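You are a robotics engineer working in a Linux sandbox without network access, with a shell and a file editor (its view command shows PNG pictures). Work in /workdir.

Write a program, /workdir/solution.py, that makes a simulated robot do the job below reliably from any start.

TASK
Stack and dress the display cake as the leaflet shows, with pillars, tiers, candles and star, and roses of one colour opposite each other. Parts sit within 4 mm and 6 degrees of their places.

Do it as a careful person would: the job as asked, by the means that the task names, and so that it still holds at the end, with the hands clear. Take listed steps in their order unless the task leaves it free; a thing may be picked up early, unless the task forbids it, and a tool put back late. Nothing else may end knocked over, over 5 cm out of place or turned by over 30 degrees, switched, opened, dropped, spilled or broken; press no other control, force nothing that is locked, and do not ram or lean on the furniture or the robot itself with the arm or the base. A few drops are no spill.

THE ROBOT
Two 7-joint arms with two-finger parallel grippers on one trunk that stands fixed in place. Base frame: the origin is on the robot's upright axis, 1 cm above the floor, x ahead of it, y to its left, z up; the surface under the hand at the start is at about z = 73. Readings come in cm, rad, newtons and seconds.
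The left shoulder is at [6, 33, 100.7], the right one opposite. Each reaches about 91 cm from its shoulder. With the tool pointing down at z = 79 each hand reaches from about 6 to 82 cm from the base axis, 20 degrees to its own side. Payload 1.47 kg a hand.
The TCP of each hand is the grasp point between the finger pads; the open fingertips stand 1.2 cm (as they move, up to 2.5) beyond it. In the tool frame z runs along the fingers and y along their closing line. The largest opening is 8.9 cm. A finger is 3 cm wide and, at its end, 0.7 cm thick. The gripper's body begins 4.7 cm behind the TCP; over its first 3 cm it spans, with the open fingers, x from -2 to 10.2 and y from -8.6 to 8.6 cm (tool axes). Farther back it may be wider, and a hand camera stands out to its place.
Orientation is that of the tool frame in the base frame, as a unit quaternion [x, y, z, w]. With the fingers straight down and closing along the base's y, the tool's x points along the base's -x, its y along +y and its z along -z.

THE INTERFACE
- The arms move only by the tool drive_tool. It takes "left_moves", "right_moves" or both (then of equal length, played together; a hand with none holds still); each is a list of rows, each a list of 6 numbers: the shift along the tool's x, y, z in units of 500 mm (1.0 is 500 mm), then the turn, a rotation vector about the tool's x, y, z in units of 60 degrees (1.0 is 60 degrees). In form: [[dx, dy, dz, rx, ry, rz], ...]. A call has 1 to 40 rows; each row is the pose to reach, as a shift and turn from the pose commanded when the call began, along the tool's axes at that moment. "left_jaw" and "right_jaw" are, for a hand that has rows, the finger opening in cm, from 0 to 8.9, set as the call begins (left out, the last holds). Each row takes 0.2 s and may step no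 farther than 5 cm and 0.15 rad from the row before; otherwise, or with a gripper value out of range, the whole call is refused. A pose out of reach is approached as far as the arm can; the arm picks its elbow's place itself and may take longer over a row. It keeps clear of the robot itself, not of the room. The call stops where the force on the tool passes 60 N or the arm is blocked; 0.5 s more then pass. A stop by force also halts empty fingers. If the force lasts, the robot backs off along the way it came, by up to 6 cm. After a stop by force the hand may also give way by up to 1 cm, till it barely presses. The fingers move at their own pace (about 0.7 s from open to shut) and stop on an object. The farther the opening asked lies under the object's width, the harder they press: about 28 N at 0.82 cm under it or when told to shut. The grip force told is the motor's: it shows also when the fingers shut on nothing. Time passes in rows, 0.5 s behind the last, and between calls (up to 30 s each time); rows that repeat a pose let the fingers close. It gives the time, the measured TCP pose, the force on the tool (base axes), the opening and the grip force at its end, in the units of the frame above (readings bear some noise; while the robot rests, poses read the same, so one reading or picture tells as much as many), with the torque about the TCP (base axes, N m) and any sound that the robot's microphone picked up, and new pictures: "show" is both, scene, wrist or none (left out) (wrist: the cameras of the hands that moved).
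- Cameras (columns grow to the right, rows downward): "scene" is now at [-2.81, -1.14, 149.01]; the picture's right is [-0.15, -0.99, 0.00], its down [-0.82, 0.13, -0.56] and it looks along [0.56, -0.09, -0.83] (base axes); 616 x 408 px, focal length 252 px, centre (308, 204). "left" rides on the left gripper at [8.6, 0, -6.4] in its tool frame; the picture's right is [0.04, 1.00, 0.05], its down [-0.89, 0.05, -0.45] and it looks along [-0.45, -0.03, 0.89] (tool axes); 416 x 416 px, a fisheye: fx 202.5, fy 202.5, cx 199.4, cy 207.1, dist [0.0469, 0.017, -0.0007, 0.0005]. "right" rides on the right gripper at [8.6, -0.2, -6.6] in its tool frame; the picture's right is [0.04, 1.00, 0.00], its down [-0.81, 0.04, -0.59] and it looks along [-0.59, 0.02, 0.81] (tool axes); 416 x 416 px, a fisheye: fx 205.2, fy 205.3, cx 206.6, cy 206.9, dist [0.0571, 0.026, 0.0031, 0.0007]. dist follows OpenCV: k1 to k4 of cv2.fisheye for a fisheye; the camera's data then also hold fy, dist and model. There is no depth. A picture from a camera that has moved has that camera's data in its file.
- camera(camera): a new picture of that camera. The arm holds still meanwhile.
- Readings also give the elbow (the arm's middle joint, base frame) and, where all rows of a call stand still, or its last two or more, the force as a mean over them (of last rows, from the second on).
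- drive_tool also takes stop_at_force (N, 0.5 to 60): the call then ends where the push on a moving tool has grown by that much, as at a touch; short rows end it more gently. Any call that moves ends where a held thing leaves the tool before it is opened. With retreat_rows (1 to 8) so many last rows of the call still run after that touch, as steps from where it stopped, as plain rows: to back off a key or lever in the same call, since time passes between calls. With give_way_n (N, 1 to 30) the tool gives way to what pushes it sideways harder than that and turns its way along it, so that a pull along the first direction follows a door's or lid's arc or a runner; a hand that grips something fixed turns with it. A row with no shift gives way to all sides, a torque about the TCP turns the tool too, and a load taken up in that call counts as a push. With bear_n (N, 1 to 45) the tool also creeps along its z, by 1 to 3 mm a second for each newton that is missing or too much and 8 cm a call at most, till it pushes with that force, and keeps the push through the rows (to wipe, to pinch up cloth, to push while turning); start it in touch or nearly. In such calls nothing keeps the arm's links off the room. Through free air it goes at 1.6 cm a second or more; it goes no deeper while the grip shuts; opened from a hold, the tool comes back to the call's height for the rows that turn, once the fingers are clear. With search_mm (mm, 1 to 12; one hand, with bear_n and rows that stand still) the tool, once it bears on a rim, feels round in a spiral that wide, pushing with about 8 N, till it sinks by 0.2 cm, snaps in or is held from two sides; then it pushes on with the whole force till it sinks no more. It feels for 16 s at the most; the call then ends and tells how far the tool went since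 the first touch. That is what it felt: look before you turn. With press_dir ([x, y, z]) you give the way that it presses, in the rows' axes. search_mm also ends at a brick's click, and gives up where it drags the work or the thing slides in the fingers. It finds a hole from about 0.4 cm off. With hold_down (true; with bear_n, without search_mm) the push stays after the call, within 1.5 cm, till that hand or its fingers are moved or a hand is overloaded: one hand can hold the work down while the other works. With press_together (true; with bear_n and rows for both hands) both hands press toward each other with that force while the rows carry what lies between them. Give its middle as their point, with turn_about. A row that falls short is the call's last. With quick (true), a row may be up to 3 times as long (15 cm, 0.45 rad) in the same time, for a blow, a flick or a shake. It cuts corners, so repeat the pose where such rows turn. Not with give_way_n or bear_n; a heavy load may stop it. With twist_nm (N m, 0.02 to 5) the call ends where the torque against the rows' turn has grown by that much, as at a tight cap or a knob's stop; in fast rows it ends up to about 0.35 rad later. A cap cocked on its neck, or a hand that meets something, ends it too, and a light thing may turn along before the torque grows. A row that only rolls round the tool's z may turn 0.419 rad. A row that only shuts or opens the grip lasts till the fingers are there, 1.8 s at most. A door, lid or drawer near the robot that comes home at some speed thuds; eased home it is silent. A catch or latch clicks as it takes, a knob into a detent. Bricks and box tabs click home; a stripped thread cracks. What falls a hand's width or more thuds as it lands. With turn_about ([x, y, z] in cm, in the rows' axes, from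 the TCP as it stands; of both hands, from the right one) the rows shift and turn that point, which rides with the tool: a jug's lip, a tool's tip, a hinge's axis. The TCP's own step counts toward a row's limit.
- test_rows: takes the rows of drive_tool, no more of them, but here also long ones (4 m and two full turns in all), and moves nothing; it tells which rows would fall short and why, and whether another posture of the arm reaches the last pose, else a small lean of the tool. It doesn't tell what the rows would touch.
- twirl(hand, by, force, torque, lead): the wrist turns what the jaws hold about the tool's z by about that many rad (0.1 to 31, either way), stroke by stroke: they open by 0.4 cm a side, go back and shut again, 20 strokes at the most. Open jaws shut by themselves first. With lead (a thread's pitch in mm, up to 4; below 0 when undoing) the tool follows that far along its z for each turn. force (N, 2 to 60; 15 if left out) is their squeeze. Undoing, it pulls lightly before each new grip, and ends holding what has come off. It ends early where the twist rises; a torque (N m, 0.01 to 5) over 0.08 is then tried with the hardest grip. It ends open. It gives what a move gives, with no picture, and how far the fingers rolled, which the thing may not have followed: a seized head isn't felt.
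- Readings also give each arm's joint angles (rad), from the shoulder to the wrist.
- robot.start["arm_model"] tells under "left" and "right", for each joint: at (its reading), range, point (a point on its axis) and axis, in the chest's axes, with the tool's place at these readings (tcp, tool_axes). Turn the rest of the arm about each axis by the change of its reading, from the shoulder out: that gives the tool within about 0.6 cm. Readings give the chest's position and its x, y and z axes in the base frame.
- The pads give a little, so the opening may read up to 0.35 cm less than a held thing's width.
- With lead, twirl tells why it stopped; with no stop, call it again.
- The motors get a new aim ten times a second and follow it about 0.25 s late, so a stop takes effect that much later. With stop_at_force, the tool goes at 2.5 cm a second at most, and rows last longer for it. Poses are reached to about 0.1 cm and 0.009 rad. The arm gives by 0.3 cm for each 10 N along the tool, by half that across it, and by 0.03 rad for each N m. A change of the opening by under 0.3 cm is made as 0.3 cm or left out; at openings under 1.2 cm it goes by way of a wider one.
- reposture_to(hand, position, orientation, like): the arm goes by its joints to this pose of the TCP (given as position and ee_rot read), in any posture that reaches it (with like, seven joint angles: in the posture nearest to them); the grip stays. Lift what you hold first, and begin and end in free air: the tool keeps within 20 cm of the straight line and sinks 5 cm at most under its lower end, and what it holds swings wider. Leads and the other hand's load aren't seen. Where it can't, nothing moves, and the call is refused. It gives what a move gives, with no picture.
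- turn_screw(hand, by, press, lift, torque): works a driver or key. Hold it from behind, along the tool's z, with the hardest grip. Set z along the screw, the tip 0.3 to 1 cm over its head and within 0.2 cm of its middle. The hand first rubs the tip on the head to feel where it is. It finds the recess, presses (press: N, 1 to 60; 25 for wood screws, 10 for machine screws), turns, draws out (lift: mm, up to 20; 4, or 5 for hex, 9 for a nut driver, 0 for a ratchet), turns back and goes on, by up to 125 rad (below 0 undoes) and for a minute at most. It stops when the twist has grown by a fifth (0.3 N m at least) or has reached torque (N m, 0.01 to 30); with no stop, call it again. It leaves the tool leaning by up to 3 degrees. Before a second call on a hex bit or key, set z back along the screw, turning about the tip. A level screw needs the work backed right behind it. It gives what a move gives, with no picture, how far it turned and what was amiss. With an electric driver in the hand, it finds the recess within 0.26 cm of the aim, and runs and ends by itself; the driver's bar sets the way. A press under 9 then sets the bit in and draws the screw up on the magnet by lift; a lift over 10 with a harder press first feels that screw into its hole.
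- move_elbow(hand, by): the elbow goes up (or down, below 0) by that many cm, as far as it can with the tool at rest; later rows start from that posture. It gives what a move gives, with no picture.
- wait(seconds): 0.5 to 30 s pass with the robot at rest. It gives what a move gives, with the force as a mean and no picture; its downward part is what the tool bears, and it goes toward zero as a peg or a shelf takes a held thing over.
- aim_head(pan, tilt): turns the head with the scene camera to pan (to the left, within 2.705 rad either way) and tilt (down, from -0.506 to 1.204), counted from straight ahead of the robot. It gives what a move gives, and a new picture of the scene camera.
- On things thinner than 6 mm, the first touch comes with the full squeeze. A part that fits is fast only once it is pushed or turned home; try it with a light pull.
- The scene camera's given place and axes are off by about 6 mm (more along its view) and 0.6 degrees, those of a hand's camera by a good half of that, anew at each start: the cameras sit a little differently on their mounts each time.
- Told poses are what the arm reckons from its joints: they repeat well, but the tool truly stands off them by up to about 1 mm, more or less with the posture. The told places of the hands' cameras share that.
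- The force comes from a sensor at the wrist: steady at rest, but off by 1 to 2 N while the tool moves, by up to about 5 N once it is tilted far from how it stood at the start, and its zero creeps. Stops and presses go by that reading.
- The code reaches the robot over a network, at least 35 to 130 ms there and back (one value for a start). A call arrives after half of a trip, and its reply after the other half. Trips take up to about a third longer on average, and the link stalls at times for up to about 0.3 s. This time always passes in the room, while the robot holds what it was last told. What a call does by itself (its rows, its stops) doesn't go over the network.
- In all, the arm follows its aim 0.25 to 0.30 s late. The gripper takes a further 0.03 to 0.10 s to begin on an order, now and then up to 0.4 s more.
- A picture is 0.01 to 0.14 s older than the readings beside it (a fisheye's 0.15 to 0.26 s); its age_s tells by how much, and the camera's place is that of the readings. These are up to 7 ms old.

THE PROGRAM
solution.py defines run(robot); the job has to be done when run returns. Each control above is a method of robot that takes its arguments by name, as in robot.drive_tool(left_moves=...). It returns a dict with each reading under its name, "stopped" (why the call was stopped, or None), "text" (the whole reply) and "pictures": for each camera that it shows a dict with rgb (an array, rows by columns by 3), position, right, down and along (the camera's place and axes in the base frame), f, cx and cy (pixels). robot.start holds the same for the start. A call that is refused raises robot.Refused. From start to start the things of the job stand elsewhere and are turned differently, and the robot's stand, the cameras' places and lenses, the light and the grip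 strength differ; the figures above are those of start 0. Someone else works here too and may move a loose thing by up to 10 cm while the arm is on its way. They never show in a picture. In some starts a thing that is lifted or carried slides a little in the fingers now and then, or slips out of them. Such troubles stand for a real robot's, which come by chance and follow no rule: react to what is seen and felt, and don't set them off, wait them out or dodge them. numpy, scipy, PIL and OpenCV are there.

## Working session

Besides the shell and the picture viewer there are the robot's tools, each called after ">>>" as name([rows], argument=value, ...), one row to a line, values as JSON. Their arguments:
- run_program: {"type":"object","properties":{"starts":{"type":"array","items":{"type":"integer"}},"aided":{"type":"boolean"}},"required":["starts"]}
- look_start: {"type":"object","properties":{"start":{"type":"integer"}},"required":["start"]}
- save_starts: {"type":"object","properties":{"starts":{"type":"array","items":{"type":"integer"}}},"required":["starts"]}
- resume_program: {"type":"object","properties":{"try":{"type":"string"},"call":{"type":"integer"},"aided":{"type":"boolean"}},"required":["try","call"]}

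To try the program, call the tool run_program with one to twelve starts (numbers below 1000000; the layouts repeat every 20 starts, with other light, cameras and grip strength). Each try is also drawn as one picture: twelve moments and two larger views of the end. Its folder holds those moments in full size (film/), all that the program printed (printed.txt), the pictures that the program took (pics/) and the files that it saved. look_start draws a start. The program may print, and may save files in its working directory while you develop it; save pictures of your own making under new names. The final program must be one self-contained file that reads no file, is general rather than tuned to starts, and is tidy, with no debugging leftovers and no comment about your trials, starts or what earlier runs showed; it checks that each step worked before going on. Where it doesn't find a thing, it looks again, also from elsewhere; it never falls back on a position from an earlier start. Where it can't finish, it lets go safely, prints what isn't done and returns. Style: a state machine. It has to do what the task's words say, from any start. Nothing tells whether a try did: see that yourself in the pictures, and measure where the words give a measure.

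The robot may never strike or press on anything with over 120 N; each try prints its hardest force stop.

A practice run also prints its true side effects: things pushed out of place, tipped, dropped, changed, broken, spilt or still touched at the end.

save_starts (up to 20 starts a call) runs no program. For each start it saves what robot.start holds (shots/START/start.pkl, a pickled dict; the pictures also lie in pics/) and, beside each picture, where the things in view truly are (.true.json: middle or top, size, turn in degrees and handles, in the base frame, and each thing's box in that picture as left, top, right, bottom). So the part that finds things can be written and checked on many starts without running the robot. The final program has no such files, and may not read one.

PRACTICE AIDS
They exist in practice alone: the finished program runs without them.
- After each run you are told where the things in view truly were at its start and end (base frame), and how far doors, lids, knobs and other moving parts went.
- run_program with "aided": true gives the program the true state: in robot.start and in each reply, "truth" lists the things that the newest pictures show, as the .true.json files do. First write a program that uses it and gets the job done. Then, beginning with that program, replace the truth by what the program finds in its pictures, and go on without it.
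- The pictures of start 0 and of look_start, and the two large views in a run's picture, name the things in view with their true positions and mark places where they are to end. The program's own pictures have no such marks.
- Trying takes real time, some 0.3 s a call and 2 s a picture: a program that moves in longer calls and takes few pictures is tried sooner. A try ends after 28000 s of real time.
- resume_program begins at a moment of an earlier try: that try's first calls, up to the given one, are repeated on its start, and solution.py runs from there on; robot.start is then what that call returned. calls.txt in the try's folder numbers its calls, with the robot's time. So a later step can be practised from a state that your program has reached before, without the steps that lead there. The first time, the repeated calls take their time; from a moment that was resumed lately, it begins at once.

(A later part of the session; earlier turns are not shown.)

View /workdir/pics/m.png

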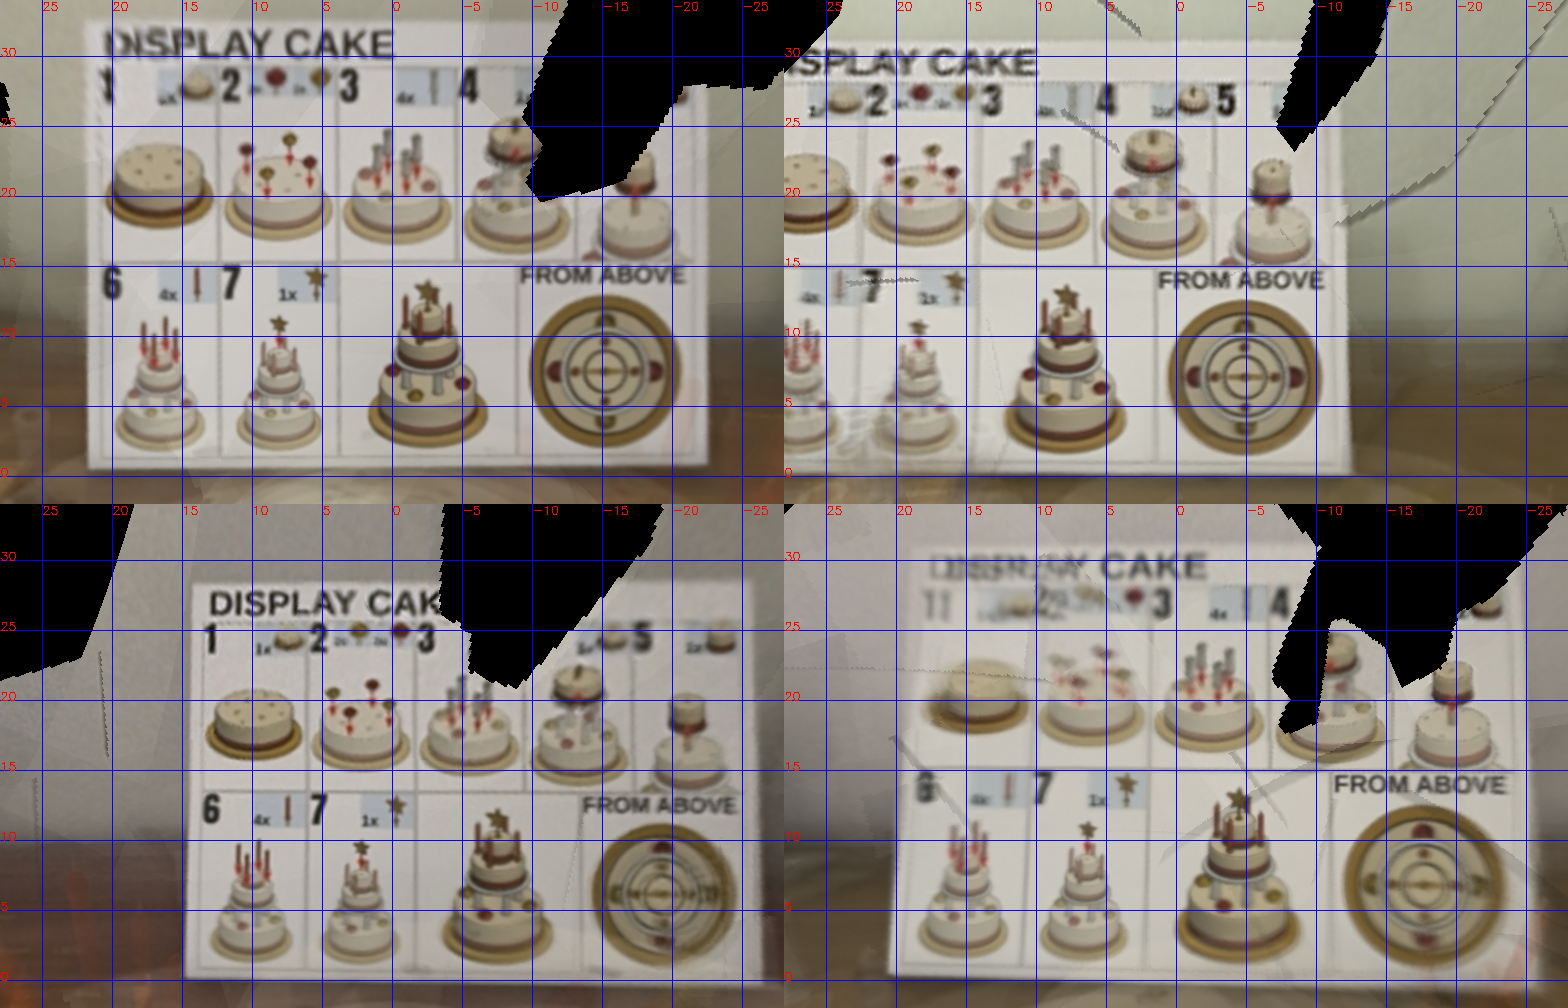

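```bash
cd /workdir && ls -la . src dev && cat build.sh && cat src/00_head.py src/10_camera.py src/20_shapes.py
```

```text
.:
total 88
drwxr-xr-x  8 agent agent  4096 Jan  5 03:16 .
drwxr-xr-x 22 root  root   4096 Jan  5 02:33 ..
-rwxr-xr-x  1 agent agent   223 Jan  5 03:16 build.sh
drwxr-xr-x  2 agent agent  4096 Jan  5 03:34 dev
drwxr-xr-x  2 agent agent  4096 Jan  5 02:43 pics
drwxr-xr-x 27 agent agent  4096 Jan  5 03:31 runs
drwxr-xr-x 22 agent agent  4096 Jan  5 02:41 shots
-rw-r--r--  1 agent agent 47173 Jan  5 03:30 solution.py
drwxr-xr-x  2 agent agent  4096 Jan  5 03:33 src
drwxr-xr-x  3 agent agent  4096 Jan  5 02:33 start0
-rw-r--r--  1 agent agent   536 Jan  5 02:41 tab.py

dev:
total 6700
drwxr-xr-x 2 agent agent    4096 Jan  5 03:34 .
drwxr-xr-x 8 agent agent    4096 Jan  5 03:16 ..
-rw-r--r-- 1 agent agent    1370 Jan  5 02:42 base.py
-rw-r--r-- 1 agent agent     293 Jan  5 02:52 cal0.pkl
-rw-r--r-- 1 agent agent   18192 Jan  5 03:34 cals.pkl
-rw-r--r-- 1 agent agent    1486 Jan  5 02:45 cam.py
-rw-r--r-- 1 agent agent    1795 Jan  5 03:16 fake.py
-rw-r--r-- 1 agent agent    1583 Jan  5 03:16 harness.py
-rw-r--r-- 1 agent agent    2875 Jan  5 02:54 kin.py
-rw-r--r-- 1 agent agent    2191 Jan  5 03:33 lab.py
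-rw-r--r-- 1 agent agent     523 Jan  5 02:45 leaf.py
-rw-r--r-- 1 agent agent 6740561 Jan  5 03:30 log.pkl
-rw-r--r-- 1 agent agent    1549 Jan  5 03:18 logs.py
-rw-r--r-- 1 agent agent     676 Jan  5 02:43 mont.py
-rw-r--r-- 1 agent agent    1096 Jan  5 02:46 ortho.py
-rw-r--r-- 1 agent agent    1802 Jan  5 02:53 rect.py
-rw-r--r-- 1 agent agent     898 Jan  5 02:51 show.py
-rw-r--r-- 1 agent agent    2096 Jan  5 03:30 survey_run.py
-rw-r--r-- 1 agent agent     843 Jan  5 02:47 t1.py
-rw-r--r-- 1 agent agent     916 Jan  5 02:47 t2.py
-rw-r--r-- 1 agent agent    2624 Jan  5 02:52 t3.py
-rw-r--r-- 1 agent agent    1267 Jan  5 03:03 t4.py
-rw-r--r-- 1 agent agent    2042 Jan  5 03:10 t5.py
-rw-r--r-- 1 agent agent    1324 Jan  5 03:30 t6.py
-rw-r--r-- 1 agent agent    1980 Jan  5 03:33 t7.py
-rw-r--r-- 1 agent agent    1701 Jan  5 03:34 t8.py

src:
total 68
drwxr-xr-x 2 agent agent  4096 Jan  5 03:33 .
drwxr-xr-x 8 agent agent  4096 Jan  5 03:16 ..
-rw-r--r-- 1 agent agent  3159 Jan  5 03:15 00_head.py
-rw-r--r-- 1 agent agent  3432 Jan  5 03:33 10_camera.py
-rw-r--r-- 1 agent agent 13200 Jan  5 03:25 20_shapes.py
-rw-r--r-- 1 agent agent  4632 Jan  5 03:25 25_fit.py
-rw-r--r-- 1 agent agent  2586 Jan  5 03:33 30_scene.py
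-rw-r--r-- 1 agent agent  9397 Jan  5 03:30 40_arm.py
-rw-r--r-- 1 agent agent  9710 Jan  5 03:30 50_plan.py
#!/bin/bash
# build.sh [extra dev files]
cd /workdir; cat src/*.py > solution.py
for f in "$@"; do cat dev/$f.py >> solution.py; done
python -c "import ast;ast.parse(open('/workdir/solution.py').read())"; wc -l solution.py
"""Stack and dress the display cake as its leaflet shows.

A state machine (class Job) surveys the table, calibrates both hand cameras on the holes of the
bottom tier and reads the leaflet. For each seat, in the leaflet's order, it then locates, grasps,
carries, aims, inserts, releases and verifies one part.

Lengths are in cm. Poses are 4x4 matrices in the base frame. A part's own frame has its origin at
the foot and z along the axis. Shapes are given at nominal size; the kit's scale is measured.
"""
import itertools
from dataclasses import dataclass
from enum import Enum, auto

import cv2
import numpy as np
from numpy.linalg import inv, norm
from scipy.optimize import least_squares
from scipy.spatial.transform import Rotation

UP = np.array([0.0, 0.0, 1.0])
DOWNWARD = np.diag([-1.0, 1.0, -1.0, 1.0])      # the tool pointing down, its camera toward the robot
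WIDE_OPEN = 8.9


class Trouble(Exception):
    """A step did not work out."""


# ---------------------------------------------------------------------------------- geometry

def unit(v):
    return v / (norm(v, axis=-1, keepdims=True) + 1e-12)


def pose(position=(0, 0, 0), rotation=np.eye(3)):
    result = np.eye(4)
    result[:3, :3], result[:3, 3] = rotation, position
    return result


def turn(axis, degrees):
    """The pose that turns about the x, y or z axis; many poses for many angles."""
    i, j = {"x": (1, 2), "y": (2, 0), "z": (0, 1)}[axis]
    result = np.tile(np.eye(4), np.shape(degrees) + (1, 1))
    result[..., i, i] = result[..., j, j] = np.cos(np.radians(degrees))
    result[..., j, i] = np.sin(np.radians(degrees))
    result[..., i, j] = -result[..., j, i]
    return result


def shift(x=0.0, y=0.0, z=0.0):
    """The pose that only shifts; many poses for many shifts."""
    offsets = np.stack(np.broadcast_arrays(x, y, z), -1)
    result = np.tile(np.eye(4), offsets.shape[:-1] + (1, 1))
    result[..., :3, 3] = offsets
    return result


def twist(vector):
    """The pose for a shift (first three numbers) and a rotation vector (last three)."""
    return pose(vector[:3], Rotation.from_rotvec(vector[3:]).as_matrix())


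def rotation_vector(poses):
    return Rotation.from_matrix(poses[..., :3, :3]).as_rotvec()


def apply(poses, points):
    """Points (n, 3) moved by one pose, or by each of many."""
    return points @ np.swapaxes(poses[..., :3, :3], -1, -2) + poses[..., None, :3, 3]


def heading(frame):
    return np.degrees(np.arctan2(frame[1, 0], frame[0, 0]))


def lean(frame):
    return np.degrees(np.arccos(np.clip(frame[..., 2, 2], -1, 1)))


def wrapped(angle, period=360):
    return (angle + period / 2) % period - period / 2


def ring(radius, count, height=0.0, first=0.0):
    angles = np.radians(first) + np.arange(count) * 2 * np.pi / count
    return np.stack([radius * np.cos(angles), radius * np.sin(angles), np.full(count, height)], 1)


def span(reach, step):
    count = int(round(reach / step))
    return np.arange(-count, count + 1) * step


def grid(*axes):
    """Every combination of the values, as one flat array for each axis."""
    return [values.ravel() for values in np.meshgrid(*axes, indexing="ij")]


# ----------------------------------------------------------------------------------- cameras

# Each paint's hue and its tolerance, then the strengths of colour over which it fades in and out.
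PAINTS = {
    "cream": (70, 60, -1, 0, 0.45, 0.65),
    "white": (0, 999, -1, 0, 0.25, 0.45),
    "wood": (55, 25, 0.25, 0.4, 0.9, 1.2),
    "gold": (70, 20, 0.6, 0.95, 8, 9),
    "wax": (40, 22, 0.6, 0.9, 8, 9),
    "ribbon": (30, 30, 0.4, 0.7, 8, 9),
    "red": (0, 22, 0.6, 1.0, 8, 9),
    "yellow": (80, 20, 0.6, 1.1, 8, 9),
    "hole": (0, 999, -1, 0, 8, 9),
}
ICING = (1.0, 0.95, 0.82)


@dataclass(eq=False)
class Camera:
    """What is learnt about a camera: its true place as seen from its told one, and its colour cast."""
    name: str
    mount: np.ndarray
    gains: np.ndarray


class View:
    """One picture, with the means to look up points of the room in it."""

    def __init__(self, picture, camera):
        self.camera = camera
        self.told = pose(picture["position"], np.stack([picture[axis] for axis in ("right", "down", "along")], 1))
        self.focal = np.array([picture["f"], picture.get("fy", picture["f"])])
        self.centre = np.array([picture["cx"], picture["cy"]]) - 0.5
        self.fisheye = picture.get("dist")
        self.rgb = picture["rgb"].astype(np.float32) / 255
        self.usable = np.pad(np.ones(np.subtract(self.rgb.shape[:2], 6), np.uint8), 3)
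        if self.fisheye is not None:
            rows, columns = np.indices(self.usable.shape)
            self.usable[np.hypot(columns - columns.mean(), rows - rows.mean()) > 0.55 * len(rows)] = 0

    @property
    def frame(self):
        return self.told @ self.camera.mount

    @property
    def eye(self):
        return self.frame[:3, 3]

    def project(self, points):
        local = (points - self.eye) @ self.frame[:3, :3]
        if self.fisheye is None:
            return self.centre + self.focal * local[..., :2] / np.maximum(local[..., 2:], 1e-3)
        angle = np.arctan2(np.hypot(local[..., :1], local[..., 1:2]), local[..., 2:])
        bent = angle * np.polyval([*self.fisheye[::-1], 1], angle ** 2)
        return self.centre + self.focal * bent * unit(local[..., :2])

    def cover(self, points):
        """Mark what lies behind the hull of these points as hidden."""
        cv2.fillConvexPoly(self.usable, cv2.convexHull(self.project(points).round().astype(np.int32)), 0)

    def shows(self, pixels):
        columns, rows = np.moveaxis(np.clip(pixels + 0.5, 0, np.array(self.usable.shape[::-1]) - 1).astype(int), -1, 0)
        return self.usable[rows, columns] > 0

    def sample(self, pixels):
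        """The colours, with the cast taken out, at pixels (rows, columns, 2)."""
        colours = cv2.remap(self.rgb, pixels.astype(np.float32), None, cv2.INTER_CUBIC)
        return np.maximum(colours, 0) * self.camera.gains.astype(np.float32)


def likeness(colours, paint):
    """How much each colour looks like the paint (a row of PAINTS), from 0 to 1."""
    red, green, blue = np.moveaxis(np.log(colours + 0.02), -1, 0)
    hue, tolerance, faint, full, rich, garish = paint
    strength = np.hypot(red - green, green - blue)
    off = wrapped(np.degrees(np.arctan2(green - blue, red - green)) - hue) * np.minimum(strength / 0.25, 1)
    within = np.minimum((strength - faint) / (full - faint), (garish - strength) / (garish - rich)).clip(0, 1)
    return within * np.exp(-(off / tolerance) ** 4)


# ------------------------------------------------------------------------------------ shapes

@dataclass(frozen=True)
class Kind:
    """What is known of one kind of thing, at nominal size."""
    profile: tuple          # (radius, height, paint of the stretch that begins here), foot first
    holes: tuple = ()       # (x, y, radius) of each hole in the deck
    deck: float = 0.0       # height of the face that carries other parts
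    body: float = 0.0       # height of the middle of what is seen
    peg: float = 0.0        # how far it sinks into, or onto, its seat
    drop: float = 0.0       # how much of that it slides by itself, once let go
    grip: float = 0.0       # height at which the pads take it
    tips: float = 0.0       # height down to which the fingertips reach
    width: float = 0.0      # its width between the pads
    squeeze: float = 0.9    # how far under that width the jaws are driven
    period: int = 0         # degrees after which it looks the same; 0 if it is round
    block: tuple = (0, 0)   # for a holder, the half lengths of its straight sides


def drilled(reach, first, radius):
    return tuple((x, y, radius) for x, y, _ in ring(reach, 4, 0, first))


def rose(paint):
    return Kind(((0.12, 0, "white"), (0.21, 0.25, "white"), (0.21, 1.8, paint), (0.6, 1.85, paint),
                 (1.2, 2.2, paint), (1.42, 2.7, paint), (1.05, 3.35, paint), (0.4, 3.7, paint)),
                body=2.75, peg=1.8, drop=0.95, grip=2.7, tips=1.1, width=2.75, squeeze=0.55)


KINDS = {
    "bottom tier": Kind(((10.5, 0, "gold"), (10.5, 0.4, "gold"), (8.9, 0.4, None), (8.55, 1.05, "ribbon"),
                         (8.55, 2.95, "cream"), (8.5, 7.0, "cream"), (8.38, 7.28, "cream"), (8.1, 7.4, "cream")),
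                        holes=drilled(6.6, 0, 0.25) + drilled(4.243, 45, 0.51), deck=7.4, body=7.4, period=90),
    "middle tier": Kind(((6.2, 1.0, "white"), (6.2, 1.4, "white"), (5.55, 1.4, None), (5.25, 2.05, "ribbon"),
                         (5.25, 3.2, "cream"), (5.2, 5.6, "cream"), (5.08, 5.88, "cream"), (4.8, 6.0, "cream"),
                         (0.6, 6.0, "wood"), (0.6, 8.4, "wood"), (0.42, 8.6, "wood")),
                        holes=drilled(4.1, 0, 0.25), deck=6.0, body=6.0, peg=1.0, grip=7.5, tips=6.35, width=1.17,
                        squeeze=1.2, period=90),
    "top tier": Kind(((3.05, 0.1, None), (2.85, 0.6, "ribbon"), (2.85, 1.65, "cream"), (2.8, 4.2, "cream"),
                      (2.68, 4.48, "cream"), (2.4, 4.6, "cream")),
                     holes=((0, 0, 0.27),), deck=4.6, body=3.0, peg=2.6, grip=3.0, tips=1.3, width=5.6, squeeze=0.35),
    "pillar": Kind(((0.3, 0, "white"), (0.47, 0.35, "white"), (0.47, 3.5, "white"), (0.95, 3.5, "white"),
                    (0.95, 3.8, "white"), (0.72, 4.15, "white"), (0.68, 7.6, "white"), (0.9, 8.1, "white"),
                    (0.9, 8.7, "white")),
                   holes=((0, 0, 0.48),), deck=8.7, body=6.5, peg=3.5, grip=8.3, tips=6.3, width=1.75),
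    "candle": Kind(((0.12, 0, "gold"), (0.21, 0.25, "gold"), (0.21, 1.8, "gold"), (0.4, 1.8, "gold"),
                    (0.66, 2.1, "gold"), (0.68, 2.45, "gold"), (0.45, 2.45, "wax"), (0.45, 7.65, "wax"),
                    (0.2, 8.0, "wax")),
                   body=5.2, peg=1.8, grip=6.9, tips=5.4, width=0.9),
    "star": Kind(((0.12, 0, "gold"), (0.22, 0.25, "gold"), (0.22, 1.5, "gold"), (0.6, 1.5, "gold"),
                  (0.6, 1.7, "gold"), (0.22, 1.7, "gold"), (0.22, 4.5, "gold")),
                 body=5.5, peg=1.5, grip=5.7, tips=4.4, width=0.6, period=180),
    "red rose": rose("red"),
    "yellow rose": rose("yellow"),
    "pillar holder": Kind(((0.5, 0, "wood"), (0.5, 4.4, "wood")), deck=4.4, body=4.4, period=90, block=(5.15, 5.15),
                          holes=drilled(4.243, 45, 0.51)),
    "candle holder": Kind(((0.5, 0, "wood"), (0.5, 2.6, "wood")), deck=2.6, body=2.6, period=180, block=(6.7, 7.9),
                          holes=tuple((x, y, 0.25) for x, y in zip(*grid(span(5, 5), span(6, 6))))),
}
STAR_RADII, STAR_THICKNESS, WICK = (2.4, 1.05), 0.6, 0.4


class Solid:
    """A stack of upright slabs with rounded corners: (half length, half width, radius, bottom, top)."""

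    def __init__(self, *slabs):
        self.slabs = np.array(slabs, float)

    def distance(self, points):
        """How far the points (in its own frame) lie outside; rough beyond a hand's width."""
        hull = np.r_[self.slabs[:, :3].max(0), self.slabs[:, 3].min(), self.slabs[:, 4].max()]
        result = self.slab_distance(points, hull)
        near = result < 4
        result[near] = self.slab_distance(points[near][:, None], self.slabs.T).min(1)
        return result

    @staticmethod
    def slab_distance(points, slab):
        x, y, z = np.moveaxis(points, -1, 0)
        aside = np.hypot(np.maximum(np.abs(x) - slab[0], 0), np.maximum(np.abs(y) - slab[1], 0)) - slab[2]
        above = np.maximum(slab[3] - z, z - slab[4])
        return np.hypot(np.maximum(aside, 0), np.maximum(above, 0))


class Shape(Solid):
    """A part or holder of the kit: the edges that it shows in a picture, and what it hides."""

    def __init__(self, name, scale):
        kind = KINDS[name]
        self.name, self.scale, self.period, self.squeeze = name, scale, kind.period, kind.squeeze
        self.deck, self.body, self.peg, self.drop, self.grip, self.tips, self.width = (
            scale * value for value in (kind.deck, kind.body, kind.peg, kind.drop, kind.grip, kind.tips, kind.width))
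        self.holes = [(np.array([x, y, kind.deck]) * scale, radius * scale) for x, y, radius in kind.holes]
        self.block = scale * np.array(kind.block)
        self.profile = scale * np.array([point[:2] for point in kind.profile])
        self.radius, self.height = self.profile.max(0)
        stretches = [(a, b) for a, b in zip(self.profile, self.profile[1:]) if b[1] > a[1]]
        self.drums = [(min(a[0], b[0]), a[1], b[1]) for a, b in stretches]
        slabs = [(*self.block, max(a[0], b[0]), a[1], b[1]) for a, b in stretches]
        edges = self.block_edges() if self.block.any() else self.turned_edges([point[2] for point in kind.profile])
        for centre, radius in self.holes:
            edges += [(centre + radius * out, np.cross(UP, out) * radius * np.pi / 8, UP, UP, out, True, "hole")
                      for out in ring(1, 16)]
        if name == "star":
            edges += self.plate_edges()
            slabs.append((self.radius - 0.3, 0, STAR_THICKNESS / 2, self.body - self.radius, self.height))
        if name == "candle":
            slabs.append((0, 0, 0.1, self.height, self.height + WICK * scale))
        super().__init__(*slabs)
        (self.points, self.tangents, self.face_a, self.face_b, self.outward, self.marked,
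         paints) = map(np.array, zip(*edges))
        self.paints, self.on_hole = np.array([PAINTS[paint] for paint in paints]), paints == "hole"

    def turned_edges(self, paints):
        """Rims and side lines: (point, tangent, both faces' normals, outward, always seen, paint)."""
        count = 120 if self.radius > 4 else 48
        spokes = ring(1, count)
        corners = np.vstack([(0, self.profile[0, 1]), self.profile, (0, self.height)])
        paints = paints[:1] + paints
        normals = unit(np.diff(corners, axis=0)[:, ::-1] * (1, -1))
        edges = []
        for i, (radius, height) in enumerate(self.profile):
            marked = paints[i] != paints[i + 1]
            if paints[i] and paints[i + 1]:
                for out, along in zip(spokes, ring(radius * 2 * np.pi / count, count, 0, 90)):
                    a, b = (n[0] * out + n[1] * UP for n in normals[i:i + 2])
                    away = normals[i + 1, 1] * out - normals[i + 1, 0] * UP if marked else a + b
                    edges.append((radius * out + height * UP, along, a, b, away, marked, paints[i + 1]))
        sides = list(zip(spokes, ring(1, count, 0, -180 / count), ring(1, count, 0, 180 / count)))
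        for low, high, normal, paint in zip(corners, corners[1:], normals, paints):
            pieces = int(np.ceil((high[1] - low[1]) / 0.25)) if paint else 0
            for piece in range(pieces):
                step = (high - low) / pieces
                radius, height = low + step * (piece + 0.5)
                edges += [(radius * out + height * UP, step[0] * out + step[1] * UP,
                           normal[0] * a + normal[1] * UP, normal[0] * b + normal[1] * UP, out, False, paint)
                          for out, a, b in sides]
        return edges

    def block_edges(self):
        """The straight edges of a holder's top."""
        half = np.r_[self.block, 0]
        edges = [(out * (half + self.radius) + share * along * half + self.height * UP, along * half / 12,
                  out, UP, out, True, "wood")
                 for out, along in zip(ring(1, 4), ring(1, 4, 0, 90)) for share in span(1, 1 / 12)]
        self.radius += norm(half)
        return edges

    def plate_edges(self):
        """The outline of the star's plate, which lies in the part's x-z plane."""
        flat = ring(1, 10, 0, 90)[:, :2] * np.tile(STAR_RADII, 5)[:, None] * self.scale
        corners = np.stack([flat[:, 0], np.zeros(10), flat[:, 1] + self.body], 1)
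        self.radius, _, self.height = corners.max(0)
        across = np.array([0, STAR_THICKNESS * self.scale / 2, 0])
        sides = np.roll(corners, -1, 0) - corners
        normals = unit(np.cross(across, sides))
        edges = []
        for i, (corner, side, normal) in enumerate(zip(corners, sides, normals)):
            for sign in (-1, 1):
                face = unit(sign * across)
                edges += [(corner + share * side + sign * across, side / 6, face, normal, face + normal, False, "gold")
                          for share in (np.arange(6) + 0.5) / 6]
                if i % 2 == 0:
                    edges.append((corner + sign * across / 2, across, normals[i - 1], normal,
                                  normals[i - 1] + normal, False, "gold"))
        return edges

    def hides(self, points, eye, grow):
        """Which points it hides from the eye when grown by a margin (all in its own frame)."""
        rays = np.where(np.abs(eye - points) < 1e-9, 1e-9, eye - points)
        if self.block.any():
            half = np.r_[self.block + self.profile[0, 0], self.height / 2] + grow
            ends = np.sort([(UP * self.height / 2 + sign * half - points) / rays for sign in (-1, 1)], 0).clip(0, 1)
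            return ends[0].max(1) < ends[1].min(1)
        nearest = -(points[:, :2] * rays[:, :2]).sum(1) / (rays[:, :2] ** 2).sum(1)
        hidden = np.zeros(len(points), bool)
        for radius, low, high in self.drums:
            ends = np.sort([(level - points[:, 2]) / rays[:, 2] for level in (low - grow, high + grow)], 0).clip(0, 1)
            closest = points[:, :2] + nearest.clip(*ends)[:, None] * rays[:, :2]
            hidden |= (ends[1] > ends[0]) & (norm(closest, axis=1) < radius + grow)
        return hidden | self.plate_hides(points, unit(rays), grow) if self.name == "star" else hidden

    def plate_hides(self, points, rays, grow):
        outer, inner = np.multiply(STAR_RADII, self.scale)
        starts = points - UP * self.body
        steps = np.maximum(span(outer, 0.15) - (starts * rays).sum(1, keepdims=True), 0)
        x, y, z = np.moveaxis(starts[:, None] + steps[..., None] * rays[:, None], -1, 0)
        off_tip = np.abs(wrapped(np.arctan2(x, z), 0.4 * np.pi))
        rim = outer * inner * np.sin(np.pi / 5) / (outer * np.sin(off_tip) + inner * np.sin(np.pi / 5 - off_tip))
        return ((np.hypot(x, z) < rim + grow) & (np.abs(y) < STAR_THICKNESS * self.scale / 2 + grow)).any(1)

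    def contour(self, eye):
        """Indices of the edges seen from the eye (in its own frame)."""
        sight = eye - self.points
        front_a, front_b = (sight * self.face_a).sum(1) > 0, (sight * self.face_b).sum(1) > 0
        seen = np.flatnonzero(np.where(self.marked, front_b, front_a != front_b))
        return seen[~self.hides(self.points[seen], eye, -0.02)]


@dataclass(eq=False)
class Thing:
    """A shape at a place. It rides on its carrier: a holder, a tier or a hand."""
    shape: Solid
    local: np.ndarray
    carrier: object = None

    @property
    def pose(self):
        return self.local if self.carrier is None else self.carrier.pose @ self.local

    @property
    def middle(self):
        return (self.pose @ shift(z=self.shape.body))[:3, 3]

    def put(self, where, carrier):
        self.carrier, self.local = carrier, where if carrier is None else inv(carrier.pose) @ where

    def distance(self, points):
        return self.shape.distance(apply(inv(self.pose), points))

    def hides(self, points, eye):
        """Which of the points it hides from the eye."""
        shape, inward = self.shape, inv(self.pose)
        points, (eye,) = apply(inward, points), apply(inward, eye[None])
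        hidden = norm(np.cross(unit(points - eye), UP * shape.height / 2 - eye), axis=1) < np.hypot(
            shape.radius, shape.height / 2) + 0.2
        if hidden.any():
            hidden[hidden] = shape.hides(points[hidden], eye, 0.12)
        return hidden
```

```bash
cd /workdir && cat src/25_fit.py src/30_scene.py src/40_arm.py
```

```text
# -------------------------------------------------------------------- matching shapes to views

class Outline:
    """The edges of a shape that one view shows, were the shape near a given pose."""

    def __init__(self, shape, where, view, blockers):
        eye, = apply(inv(where), view.eye[None])
        seen = shape.contour(eye)
        seen = seen[view.shows(view.project(apply(where, shape.points[seen])))]
        for blocker in blockers:
            seen = seen[~blocker.hides(apply(where, shape.points[seen]), view.eye)]
        self.view, self.points, self.on_hole = view, shape.points[seen], shape.on_hole[seen]
        self.paints = shape.paints[seen].T
        across = np.cross(shape.tangents[seen], unit(self.points - eye))
        self.pixel = norm(self.points - eye, axis=1) / view.focal[0]
        self.weights = norm(across, axis=1) / self.pixel * np.where(self.on_hole, 3, 1)
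        self.outward = unit(across) * np.sign((across * shape.outward[seen]).sum(1, keepdims=True))

    def support(self, poses, slack=0.0):
        """For each pose, the length of outline with the right paint inside and another colour outside."""
        step = self.outward * np.maximum(slack, 1.5 * self.pixel)[:, None]
        inner, outer = (self.view.sample(self.view.project(apply(poses, self.points + side * step))) for side in (-1, 1))
        change = np.log((outer + 0.04) / (inner + 0.04))
        contrast = np.where(self.on_hole, np.maximum(change.mean(2), 0) / 0.4, norm(change, axis=2) / 0.25)
        return (likeness(inner, self.paints) * (1 - np.exp(-contrast ** 2))) @ self.weights

    def match(self, where, reach):
        """Look across each edge, up to reach pixels away, for where the picture has it."""
        pixels = self.view.project(apply(where, self.points))
        self.normals = unit(self.view.project(apply(where, self.points + 0.01 * self.outward)) - pixels)
        steps = span(reach + 2, 0.5)
        trace = self.view.sample(pixels[:, None] + steps[:, None] * self.normals[:, None])
        change = np.gradient(trace, axis=1)
        slope = np.where(self.on_hole[:, None], np.maximum(change.sum(2), 0), norm(change, axis=2))
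        before, here, after = slope[:, 3:-5], slope[:, 4:-4], slope[:, 5:-3]
        clear = here / (here + 0.06 * (trace[:, 4:-4].mean(2) + 0.1))
        merit = clear * (0.15 + likeness(trace[:, 1:-7], self.paints[..., None])) * (here >= np.maximum(before, after))
        best = np.arange(len(pixels)), np.argmax(merit * np.exp(-0.7 * (steps[4:-4] / reach) ** 2), 1)
        offset = steps[4:-4] + 0.25 * (after - before) / np.maximum(2 * here - before - after, 1e-6)
        self.found = pixels + offset[best].clip(-reach, reach)[:, None] * self.normals
        self.trust = self.weights * merit[best] ** 2

    def misfit(self, where):
        """How far the edges lie from where they were matched, with outliers counting little."""
        error = ((self.view.project(apply(where, self.points)) - self.found) * self.normals).sum(1)
        return np.sign(error) * np.sqrt(0.5 * self.trust * np.log1p((error / 0.8) ** 2))


def outlines(shape, where, views, blockers):
    every = (Outline(shape, where, view, blockers) for view in views)
    return [outline for outline in every if outline.weights.sum() > 10]


def agreement(shape, poses, views, blockers, slack=0.0):
    """For each of some like poses, the share of the shape's outline that the views bear out."""
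    seen = outlines(shape, poses[len(poses) // 2], views, blockers)
    total = sum(outline.weights.sum() for outline in seen) + 10
    return sum((outline.support(poses, slack) for outline in seen), np.zeros(len(poses))) / total


def scan(shape, poses, views, blockers, slack):
    return poses[np.argmax(agreement(shape, poses, views, blockers, slack))]


def fit(shape, where, views, blockers, freedom, pivot=None):
    """Move the shape until its outline lies on the pictures' edges.

    Freedom is how far it may plausibly shift (cm) and turn (rad) in the axes of the pivot.
    """
    pivot = where if pivot is None else pivot
    rest, amounts = inv(pivot) @ where, np.zeros(6)

    def moved(trial):
        return pivot @ twist(trial * freedom) @ rest

    def errors(trial):
        place = moved(trial)
        return np.concatenate([trial] + [outline.misfit(place) for outline in seen])

    for reach in (4, 2.5, 1.5):
        seen = outlines(shape, moved(amounts), views, blockers)
        for outline in seen:
            outline.match(moved(amounts), reach)
        amounts = least_squares(errors, amounts, method="lm", xtol=1e-3, ftol=1e-3).x
    return moved(amounts)


# ------------------------------------------------------------------------------------- scene

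def calibrate(cake, views):
    """Set the hand cameras' mounts and colour gains from their views of the bottom tier's holes.

    Gives the pose of the tier's foot and the scale of the kit.
    """
    shape, deck = cake.shape, cake.pose @ shift(z=cake.shape.deck)
    cameras = list({view.camera.name: view.camera for view in views}.values())
    seen = []
    for view in views:
        where = scan(shape, shift(*grid(span(0.8, 0.2), span(0.8, 0.2))) @ cake.pose, [view], [], 0.2)
        where = fit(shape, where, [view], [], np.array([0.5, 0.5, 0.5, 0.01, 0.01, 0.03]), deck)
        for outline in outlines(shape, where, [view], []):
            outline.match(where, 1.5)
            outline.trust *= outline.on_hole
            seen.append(outline)

    def errors(trial):
        turning, growth, own = trial[0], trial[1], trial[2:].reshape(len(cameras), 9)
        sized = turn("z", turning) @ np.diag([1 + growth] * 3 + [1]) @ shift(z=-shape.deck)
        result = [own[:, :3].ravel() / 0.4, own[:, 3:6].ravel() / 0.01]
        for camera, values in zip(cameras, own):
            camera.mount = twist(values[:6])
            place = shift(*values[6:]) @ deck @ sized
            result += [outline.misfit(place) for outline in seen if outline.view.camera is camera]
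        return np.concatenate(result)

    best = least_squares(errors, np.zeros(2 + 9 * len(cameras)), method="lm")
    if best.cost > 0.15 * sum(outline.trust.sum() for outline in seen):
        raise Trouble("the views of the bottom tier do not agree")
    scale = shape.scale * (1 + best.x[1])
    deck = shift(*best.x[2:].reshape(-1, 9)[:, 6:].mean(0)) @ deck @ turn("z", best.x[0])
    return deck @ shift(z=-KINDS[shape.name].deck * scale), scale


def balance(cake, views):
    """Take out each camera's colour cast, by the icing on the bottom tier."""
    spots = apply(cake.pose, np.vstack([ring(radius * cake.shape.scale, 24, cake.shape.deck) for radius in (2, 5.5)]))
    for camera in {view.camera.name: view.camera for view in views}.values():
        camera.gains = np.ones(3)
        colours = np.vstack([view.sample(view.project(spots)[None])[0][view.shows(view.project(spots))]
                             for view in views if view.camera is camera])
        if len(colours) > 20:
            unclipped = colours[colours.max(1) <= max(0.9, np.percentile(colours.max(1), 15))]
            gains = np.array(ICING) / np.median(unit(unclipped), 0)
            camera.gains = gains / gains.mean()


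# -------------------------------------------------------------------------------------- arms

def fingertip(gap):
    """How far the fingertips stand beyond the TCP at this opening."""
    return np.interp(gap, (0, 1.5, 3, 5, 7, WIDE_OPEN), (2.5, 2.55, 2.5, 2.3, 1.9, 1.25))


def hand_balls(gap):
    """The gripper and its camera as balls (x, y, z, radius) in the tool frame."""
    tip, inner = fingertip(gap), gap / 2
    root = np.array([0, inner + 1.5, tip - 4.8, 1.6])
    knuckle = np.array([0, 3.8 + 0.38 * gap, -4.1 - 0.27 * gap, 1.4])
    finger = np.array([(x, inner + 0.35, tip - 0.35, 0.38) for x in (-1.15, -0.4, 0.4, 1.15)]
                      + [(x, inner + 0.68, tip - back, 0.72) for x in span(0.8, 0.8) for back in (1.5, 2.6, 3.7)]
                      + [root, (root + knuckle) / 2, knuckle])
    body = [(0, y, -7.3, 3.0) for y in span(2.9, 2.9)] + [(0, y, -11.5, 3.9) for y in (-2, 2)]
    body += [(0, 0, -16, 4.7), (0, 0, -20.5, 4.7), (9.2, 0, -8.3, 2.4), (6, 0, -10.7, 1.8), (-4.2, 0, -10.2, 2.7)]
    return np.vstack([finger, finger * (1, -1, 1, 1), body])


def hand_hulls(gap):
    """Convex sets of points (tool frame) that between them cover the gripper."""
    tip, inner = fingertip(gap), gap / 2
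    finger = [((-1.7, 1.7), (inner - 0.12, inner + 1.0), (tip - 1, tip + 0.2)),
              ((-1.7, 1.7), (inner - 0.12, inner + 1.7), (tip - 4.2, tip - 0.6)),
              ((-1.8, 1.8), (inner, inner + 3.0), (tip - 6.5, tip - 3.2)),
              ((-1.8, 1.8), (0.5 + 0.35 * gap, 5.4 + 0.35 * gap), (-8, tip - 5.9))]
    boxes = [np.stack(grid(*(np.linspace(*ends, 5) for ends in box)), 1)
             for box in finger + [((-2.6, 2.6), (-5.4, 5.4), (-8, -4.7))]]
    return boxes + [box * (1, -1, 1) for box in boxes[:-1]]


class Link:
    """The robot's controls, and its newest readings."""

    def __init__(self, robot):
        self.robot, self.reading = robot, dict(robot.start)

    def call(self, control, **arguments):
        try:
            reply = getattr(self.robot, control)(**arguments)
        except self.robot.Refused as refusal:
            raise Trouble(f"{control} was refused: {refusal}") from refusal
        self.reading.update(reply)
        return reply

    def look(self, camera):
        return View(self.call("camera", camera=camera.name)["pictures"][camera.name], camera)


class Arm:
    """One arm: its kinematics, its bulk, its moves and its camera."""

    def __init__(self, link, side):
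        self.link, self.side = link, side
        model = link.reading["arm_model"][side]
        chest = pose(link.reading["chest position"], np.transpose(link.reading["chest axes"]))
        self.rest, self.limits = np.array(model["at"]), np.transpose(model["range"])
        self.pivots = apply(chest, np.array(model["point"]))
        self.axes = unit(np.array(model["axis"]) @ chest[:3, :3].T)
        self.rest_tool = chest @ pose(model["tcp"], np.transpose(model["tool_axes"]))
        self.camera = Camera(side, np.eye(4), np.ones(3))
        self.load = None

    @property
    def pose(self):
        return pose(self.read("position"), Rotation.from_quat(self.read("ee_rot")).as_matrix())

    def read(self, name):
        return np.array(self.link.reading[f"{self.side}_{name}"], float)

    def forward(self, joints):
        """The tool's pose, and each joint's pivot and axis, for many postures."""
        frames, pivots, axes = shift(np.zeros(len(joints))), [], []
        for pivot, axis, angles in zip(self.pivots, self.axes, (joints - self.rest).T):
            pivots.append(frames[:, :3, :3] @ pivot + frames[:, :3, 3])
            axes.append(frames[:, :3, :3] @ axis)
            frames[:, :3, :3] = frames[:, :3, :3] @ Rotation.from_rotvec(angles[:, None] * axis).as_matrix()
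            frames[:, :3, 3] = pivots[-1] - frames[:, :3, :3] @ pivot
        return frames @ self.rest_tool, np.stack(pivots, 1), np.stack(axes, 1)

    def solve(self, targets):
        """Postures for many tool poses, and the strain of each (infinite if it is out of reach).

        The first joint is fixed so that the elbow stays up and, on the right, away from the wall.
        """
        x, y, _ = (targets[:, :3, 3] - 25 * targets[:, :3, 2] - self.pivots[0]).T
        bearing, sign = np.arctan2(y, x), np.sign(self.axes[0, 2])
        swing = bearing
        if self.side == "right":
            far = np.clip((np.hypot(x, y) - 45) / 15, 0, 1)
            swing = (1 - far) * (np.minimum(bearing, 0) - 0.25) + far * np.maximum(bearing, 0.1)
        yaw = np.arctan2(-targets[:, 0, 1] - targets[:, 1, 0], targets[:, 1, 1] - targets[:, 0, 0])
        joints = np.stack(np.broadcast_arrays(sign * swing, 0.2, sign * (bearing - swing), 1.8, 0, 1.0,
                                              sign * (bearing - yaw) + np.pi), 1)
        for _ in range(25):
            tools, pivots, axes = self.forward(joints)
            slopes = np.concatenate([np.cross(axes, tools[:, None, :3, 3] - pivots), 30 * axes], 2)[:, 1:]
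            error = np.hstack([(targets - tools)[:, :3, 3], 30 * rotation_vector(targets @ inv(tools))])
            step = (slopes @ np.linalg.solve(slopes.transpose(0, 2, 1) @ slopes + np.eye(6), error[..., None]))[..., 0]
            joints[:, 1:] += step * np.minimum(1, 0.3 / (np.abs(step).max(1, keepdims=True) + 1e-9))
        joints[:, 4:] = wrapped(joints[:, 4:], 2 * np.pi)
        slack = np.minimum(joints - self.limits[0], self.limits[1] - joints).min(1)
        length = norm(self.pivots[3] - self.pivots[1]) + norm(self.pivots[5] - self.pivots[3])
        spare = length - norm(pivots[:, 5] - pivots[:, 1], axis=1)
        strain = sum(3 * np.maximum(1 - share, 0) for share in (slack / 0.4, spare / 3, np.abs(joints[:, 5]) / 0.3))
        return joints, np.where((norm(error, axis=1) < 0.1) & (slack > 0.12) & (spare > 0.8), strain, np.inf)

    def arm_balls(self, joints):
        """The links from the upper arm to the wrist as balls, for many postures."""
        _, pivots, axes = self.forward(joints)
        shoulder, upper, elbow, wrist, flange = (pivots[:, i] for i in (1, 2, 3, 5, 6))
        forearm = axes[:, 4] * np.sign((axes[:, 4] * (elbow - wrist)).sum(1, keepdims=True))
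        behind = axes[:, 6] * (axes[:, 6] * (wrist - flange)).sum(1, keepdims=True)
        centres = [(shoulder + upper) / 2, upper, elbow - 5.5 * axes[:, 3], elbow + 3 * axes[:, 3], flange + behind,
                   wrist - 4 * axes[:, 5], wrist + 4 * axes[:, 5], *(wrist + way * forearm for way in (8, 16, 24))]
        return np.stack(centres, 1), np.full(len(centres), 5.3)

    def balls(self, joints, gap):
        """Centres and radii of the balls of arm, hand and load, for many postures."""
        hand = hand_balls(gap)
        if self.load:
            skin = self.load.shape.points[np.linspace(0, len(self.load.shape.points) - 1, 89).astype(int)]
            hand = np.vstack([hand, np.c_[apply(self.load.local, skin), np.full(len(skin), 0.2)]])
        centres, radii = self.arm_balls(joints)
        return np.hstack([centres, apply(self.forward(joints)[0], hand[:, :3])]), np.r_[radii, hand[:, 3]]

    def distance(self, points):
        """How far the points lie outside the room that this arm needs as it stands."""
        centres, radii = self.balls(self.read("joint angles")[None], self.read("finger_gap"))
        gaps = [norm(points - centre, axis=-1) - radius for centre, radius in zip(centres[0], radii) if radius > 1.5]
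        return np.min(gaps, 0) - 2.5

    def drive(self, rows, jaw=None, **options):
        """Play rows; gives why the call was stopped, or None."""
        if jaw is not None:
            options[f"{self.side}_jaw"] = float(np.clip(jaw, 0, WIDE_OPEN))
        return self.link.call("drive_tool", **{f"{self.side}_moves": rows.tolist()}, **options)["stopped"]

    def glide(self, target, speed=8.0, **options):
        """Go straight to a pose, at about so many cm a second."""
        change = inv(self.pose) @ target
        way, turning = change[:3, 3], rotation_vector(change)
        count = int(np.clip(np.ceil(max(norm(way) / (0.2 * speed), norm(turning) / 0.1)), 1, 39))
        shares = np.minimum(np.arange(1, count + 2) / count, 1)
        return self.drive(shares[:, None] * np.r_[way / 50, turning / np.radians(60)], **options)

    def settle(self, target, **options):
        """Take up what a move has left over."""
        for _ in range(2):
            if norm((target - self.pose)[:3, 3]) > 0.03:
                self.glide(target, 1.0, **options)

    def set_jaw(self, opening):
        self.drive(np.zeros((2, 6)), opening)

    def swing(self, target, joints):
        """Go to a pose by the joints; gives why the call was stopped, or None."""
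        orientation = Rotation.from_matrix(target[:3, :3]).as_quat().tolist()
        return self.link.call("reposture_to", hand=self.side, position=target[:3, 3].tolist(),
                              orientation=orientation, like=joints.tolist())["stopped"]

    def holds(self, shape):
        return self.read("finger_force") > 1.2 and -0.45 < self.read("finger_gap") - shape.width < 0.45

    def cover(self, view):
        """Mark what this hand hides in a view."""
        for hull in hand_hulls(self.read("finger_gap")):
            view.cover(apply(self.pose, hull))
        return view

    def look(self):
        return self.cover(self.link.look(self.camera))
```

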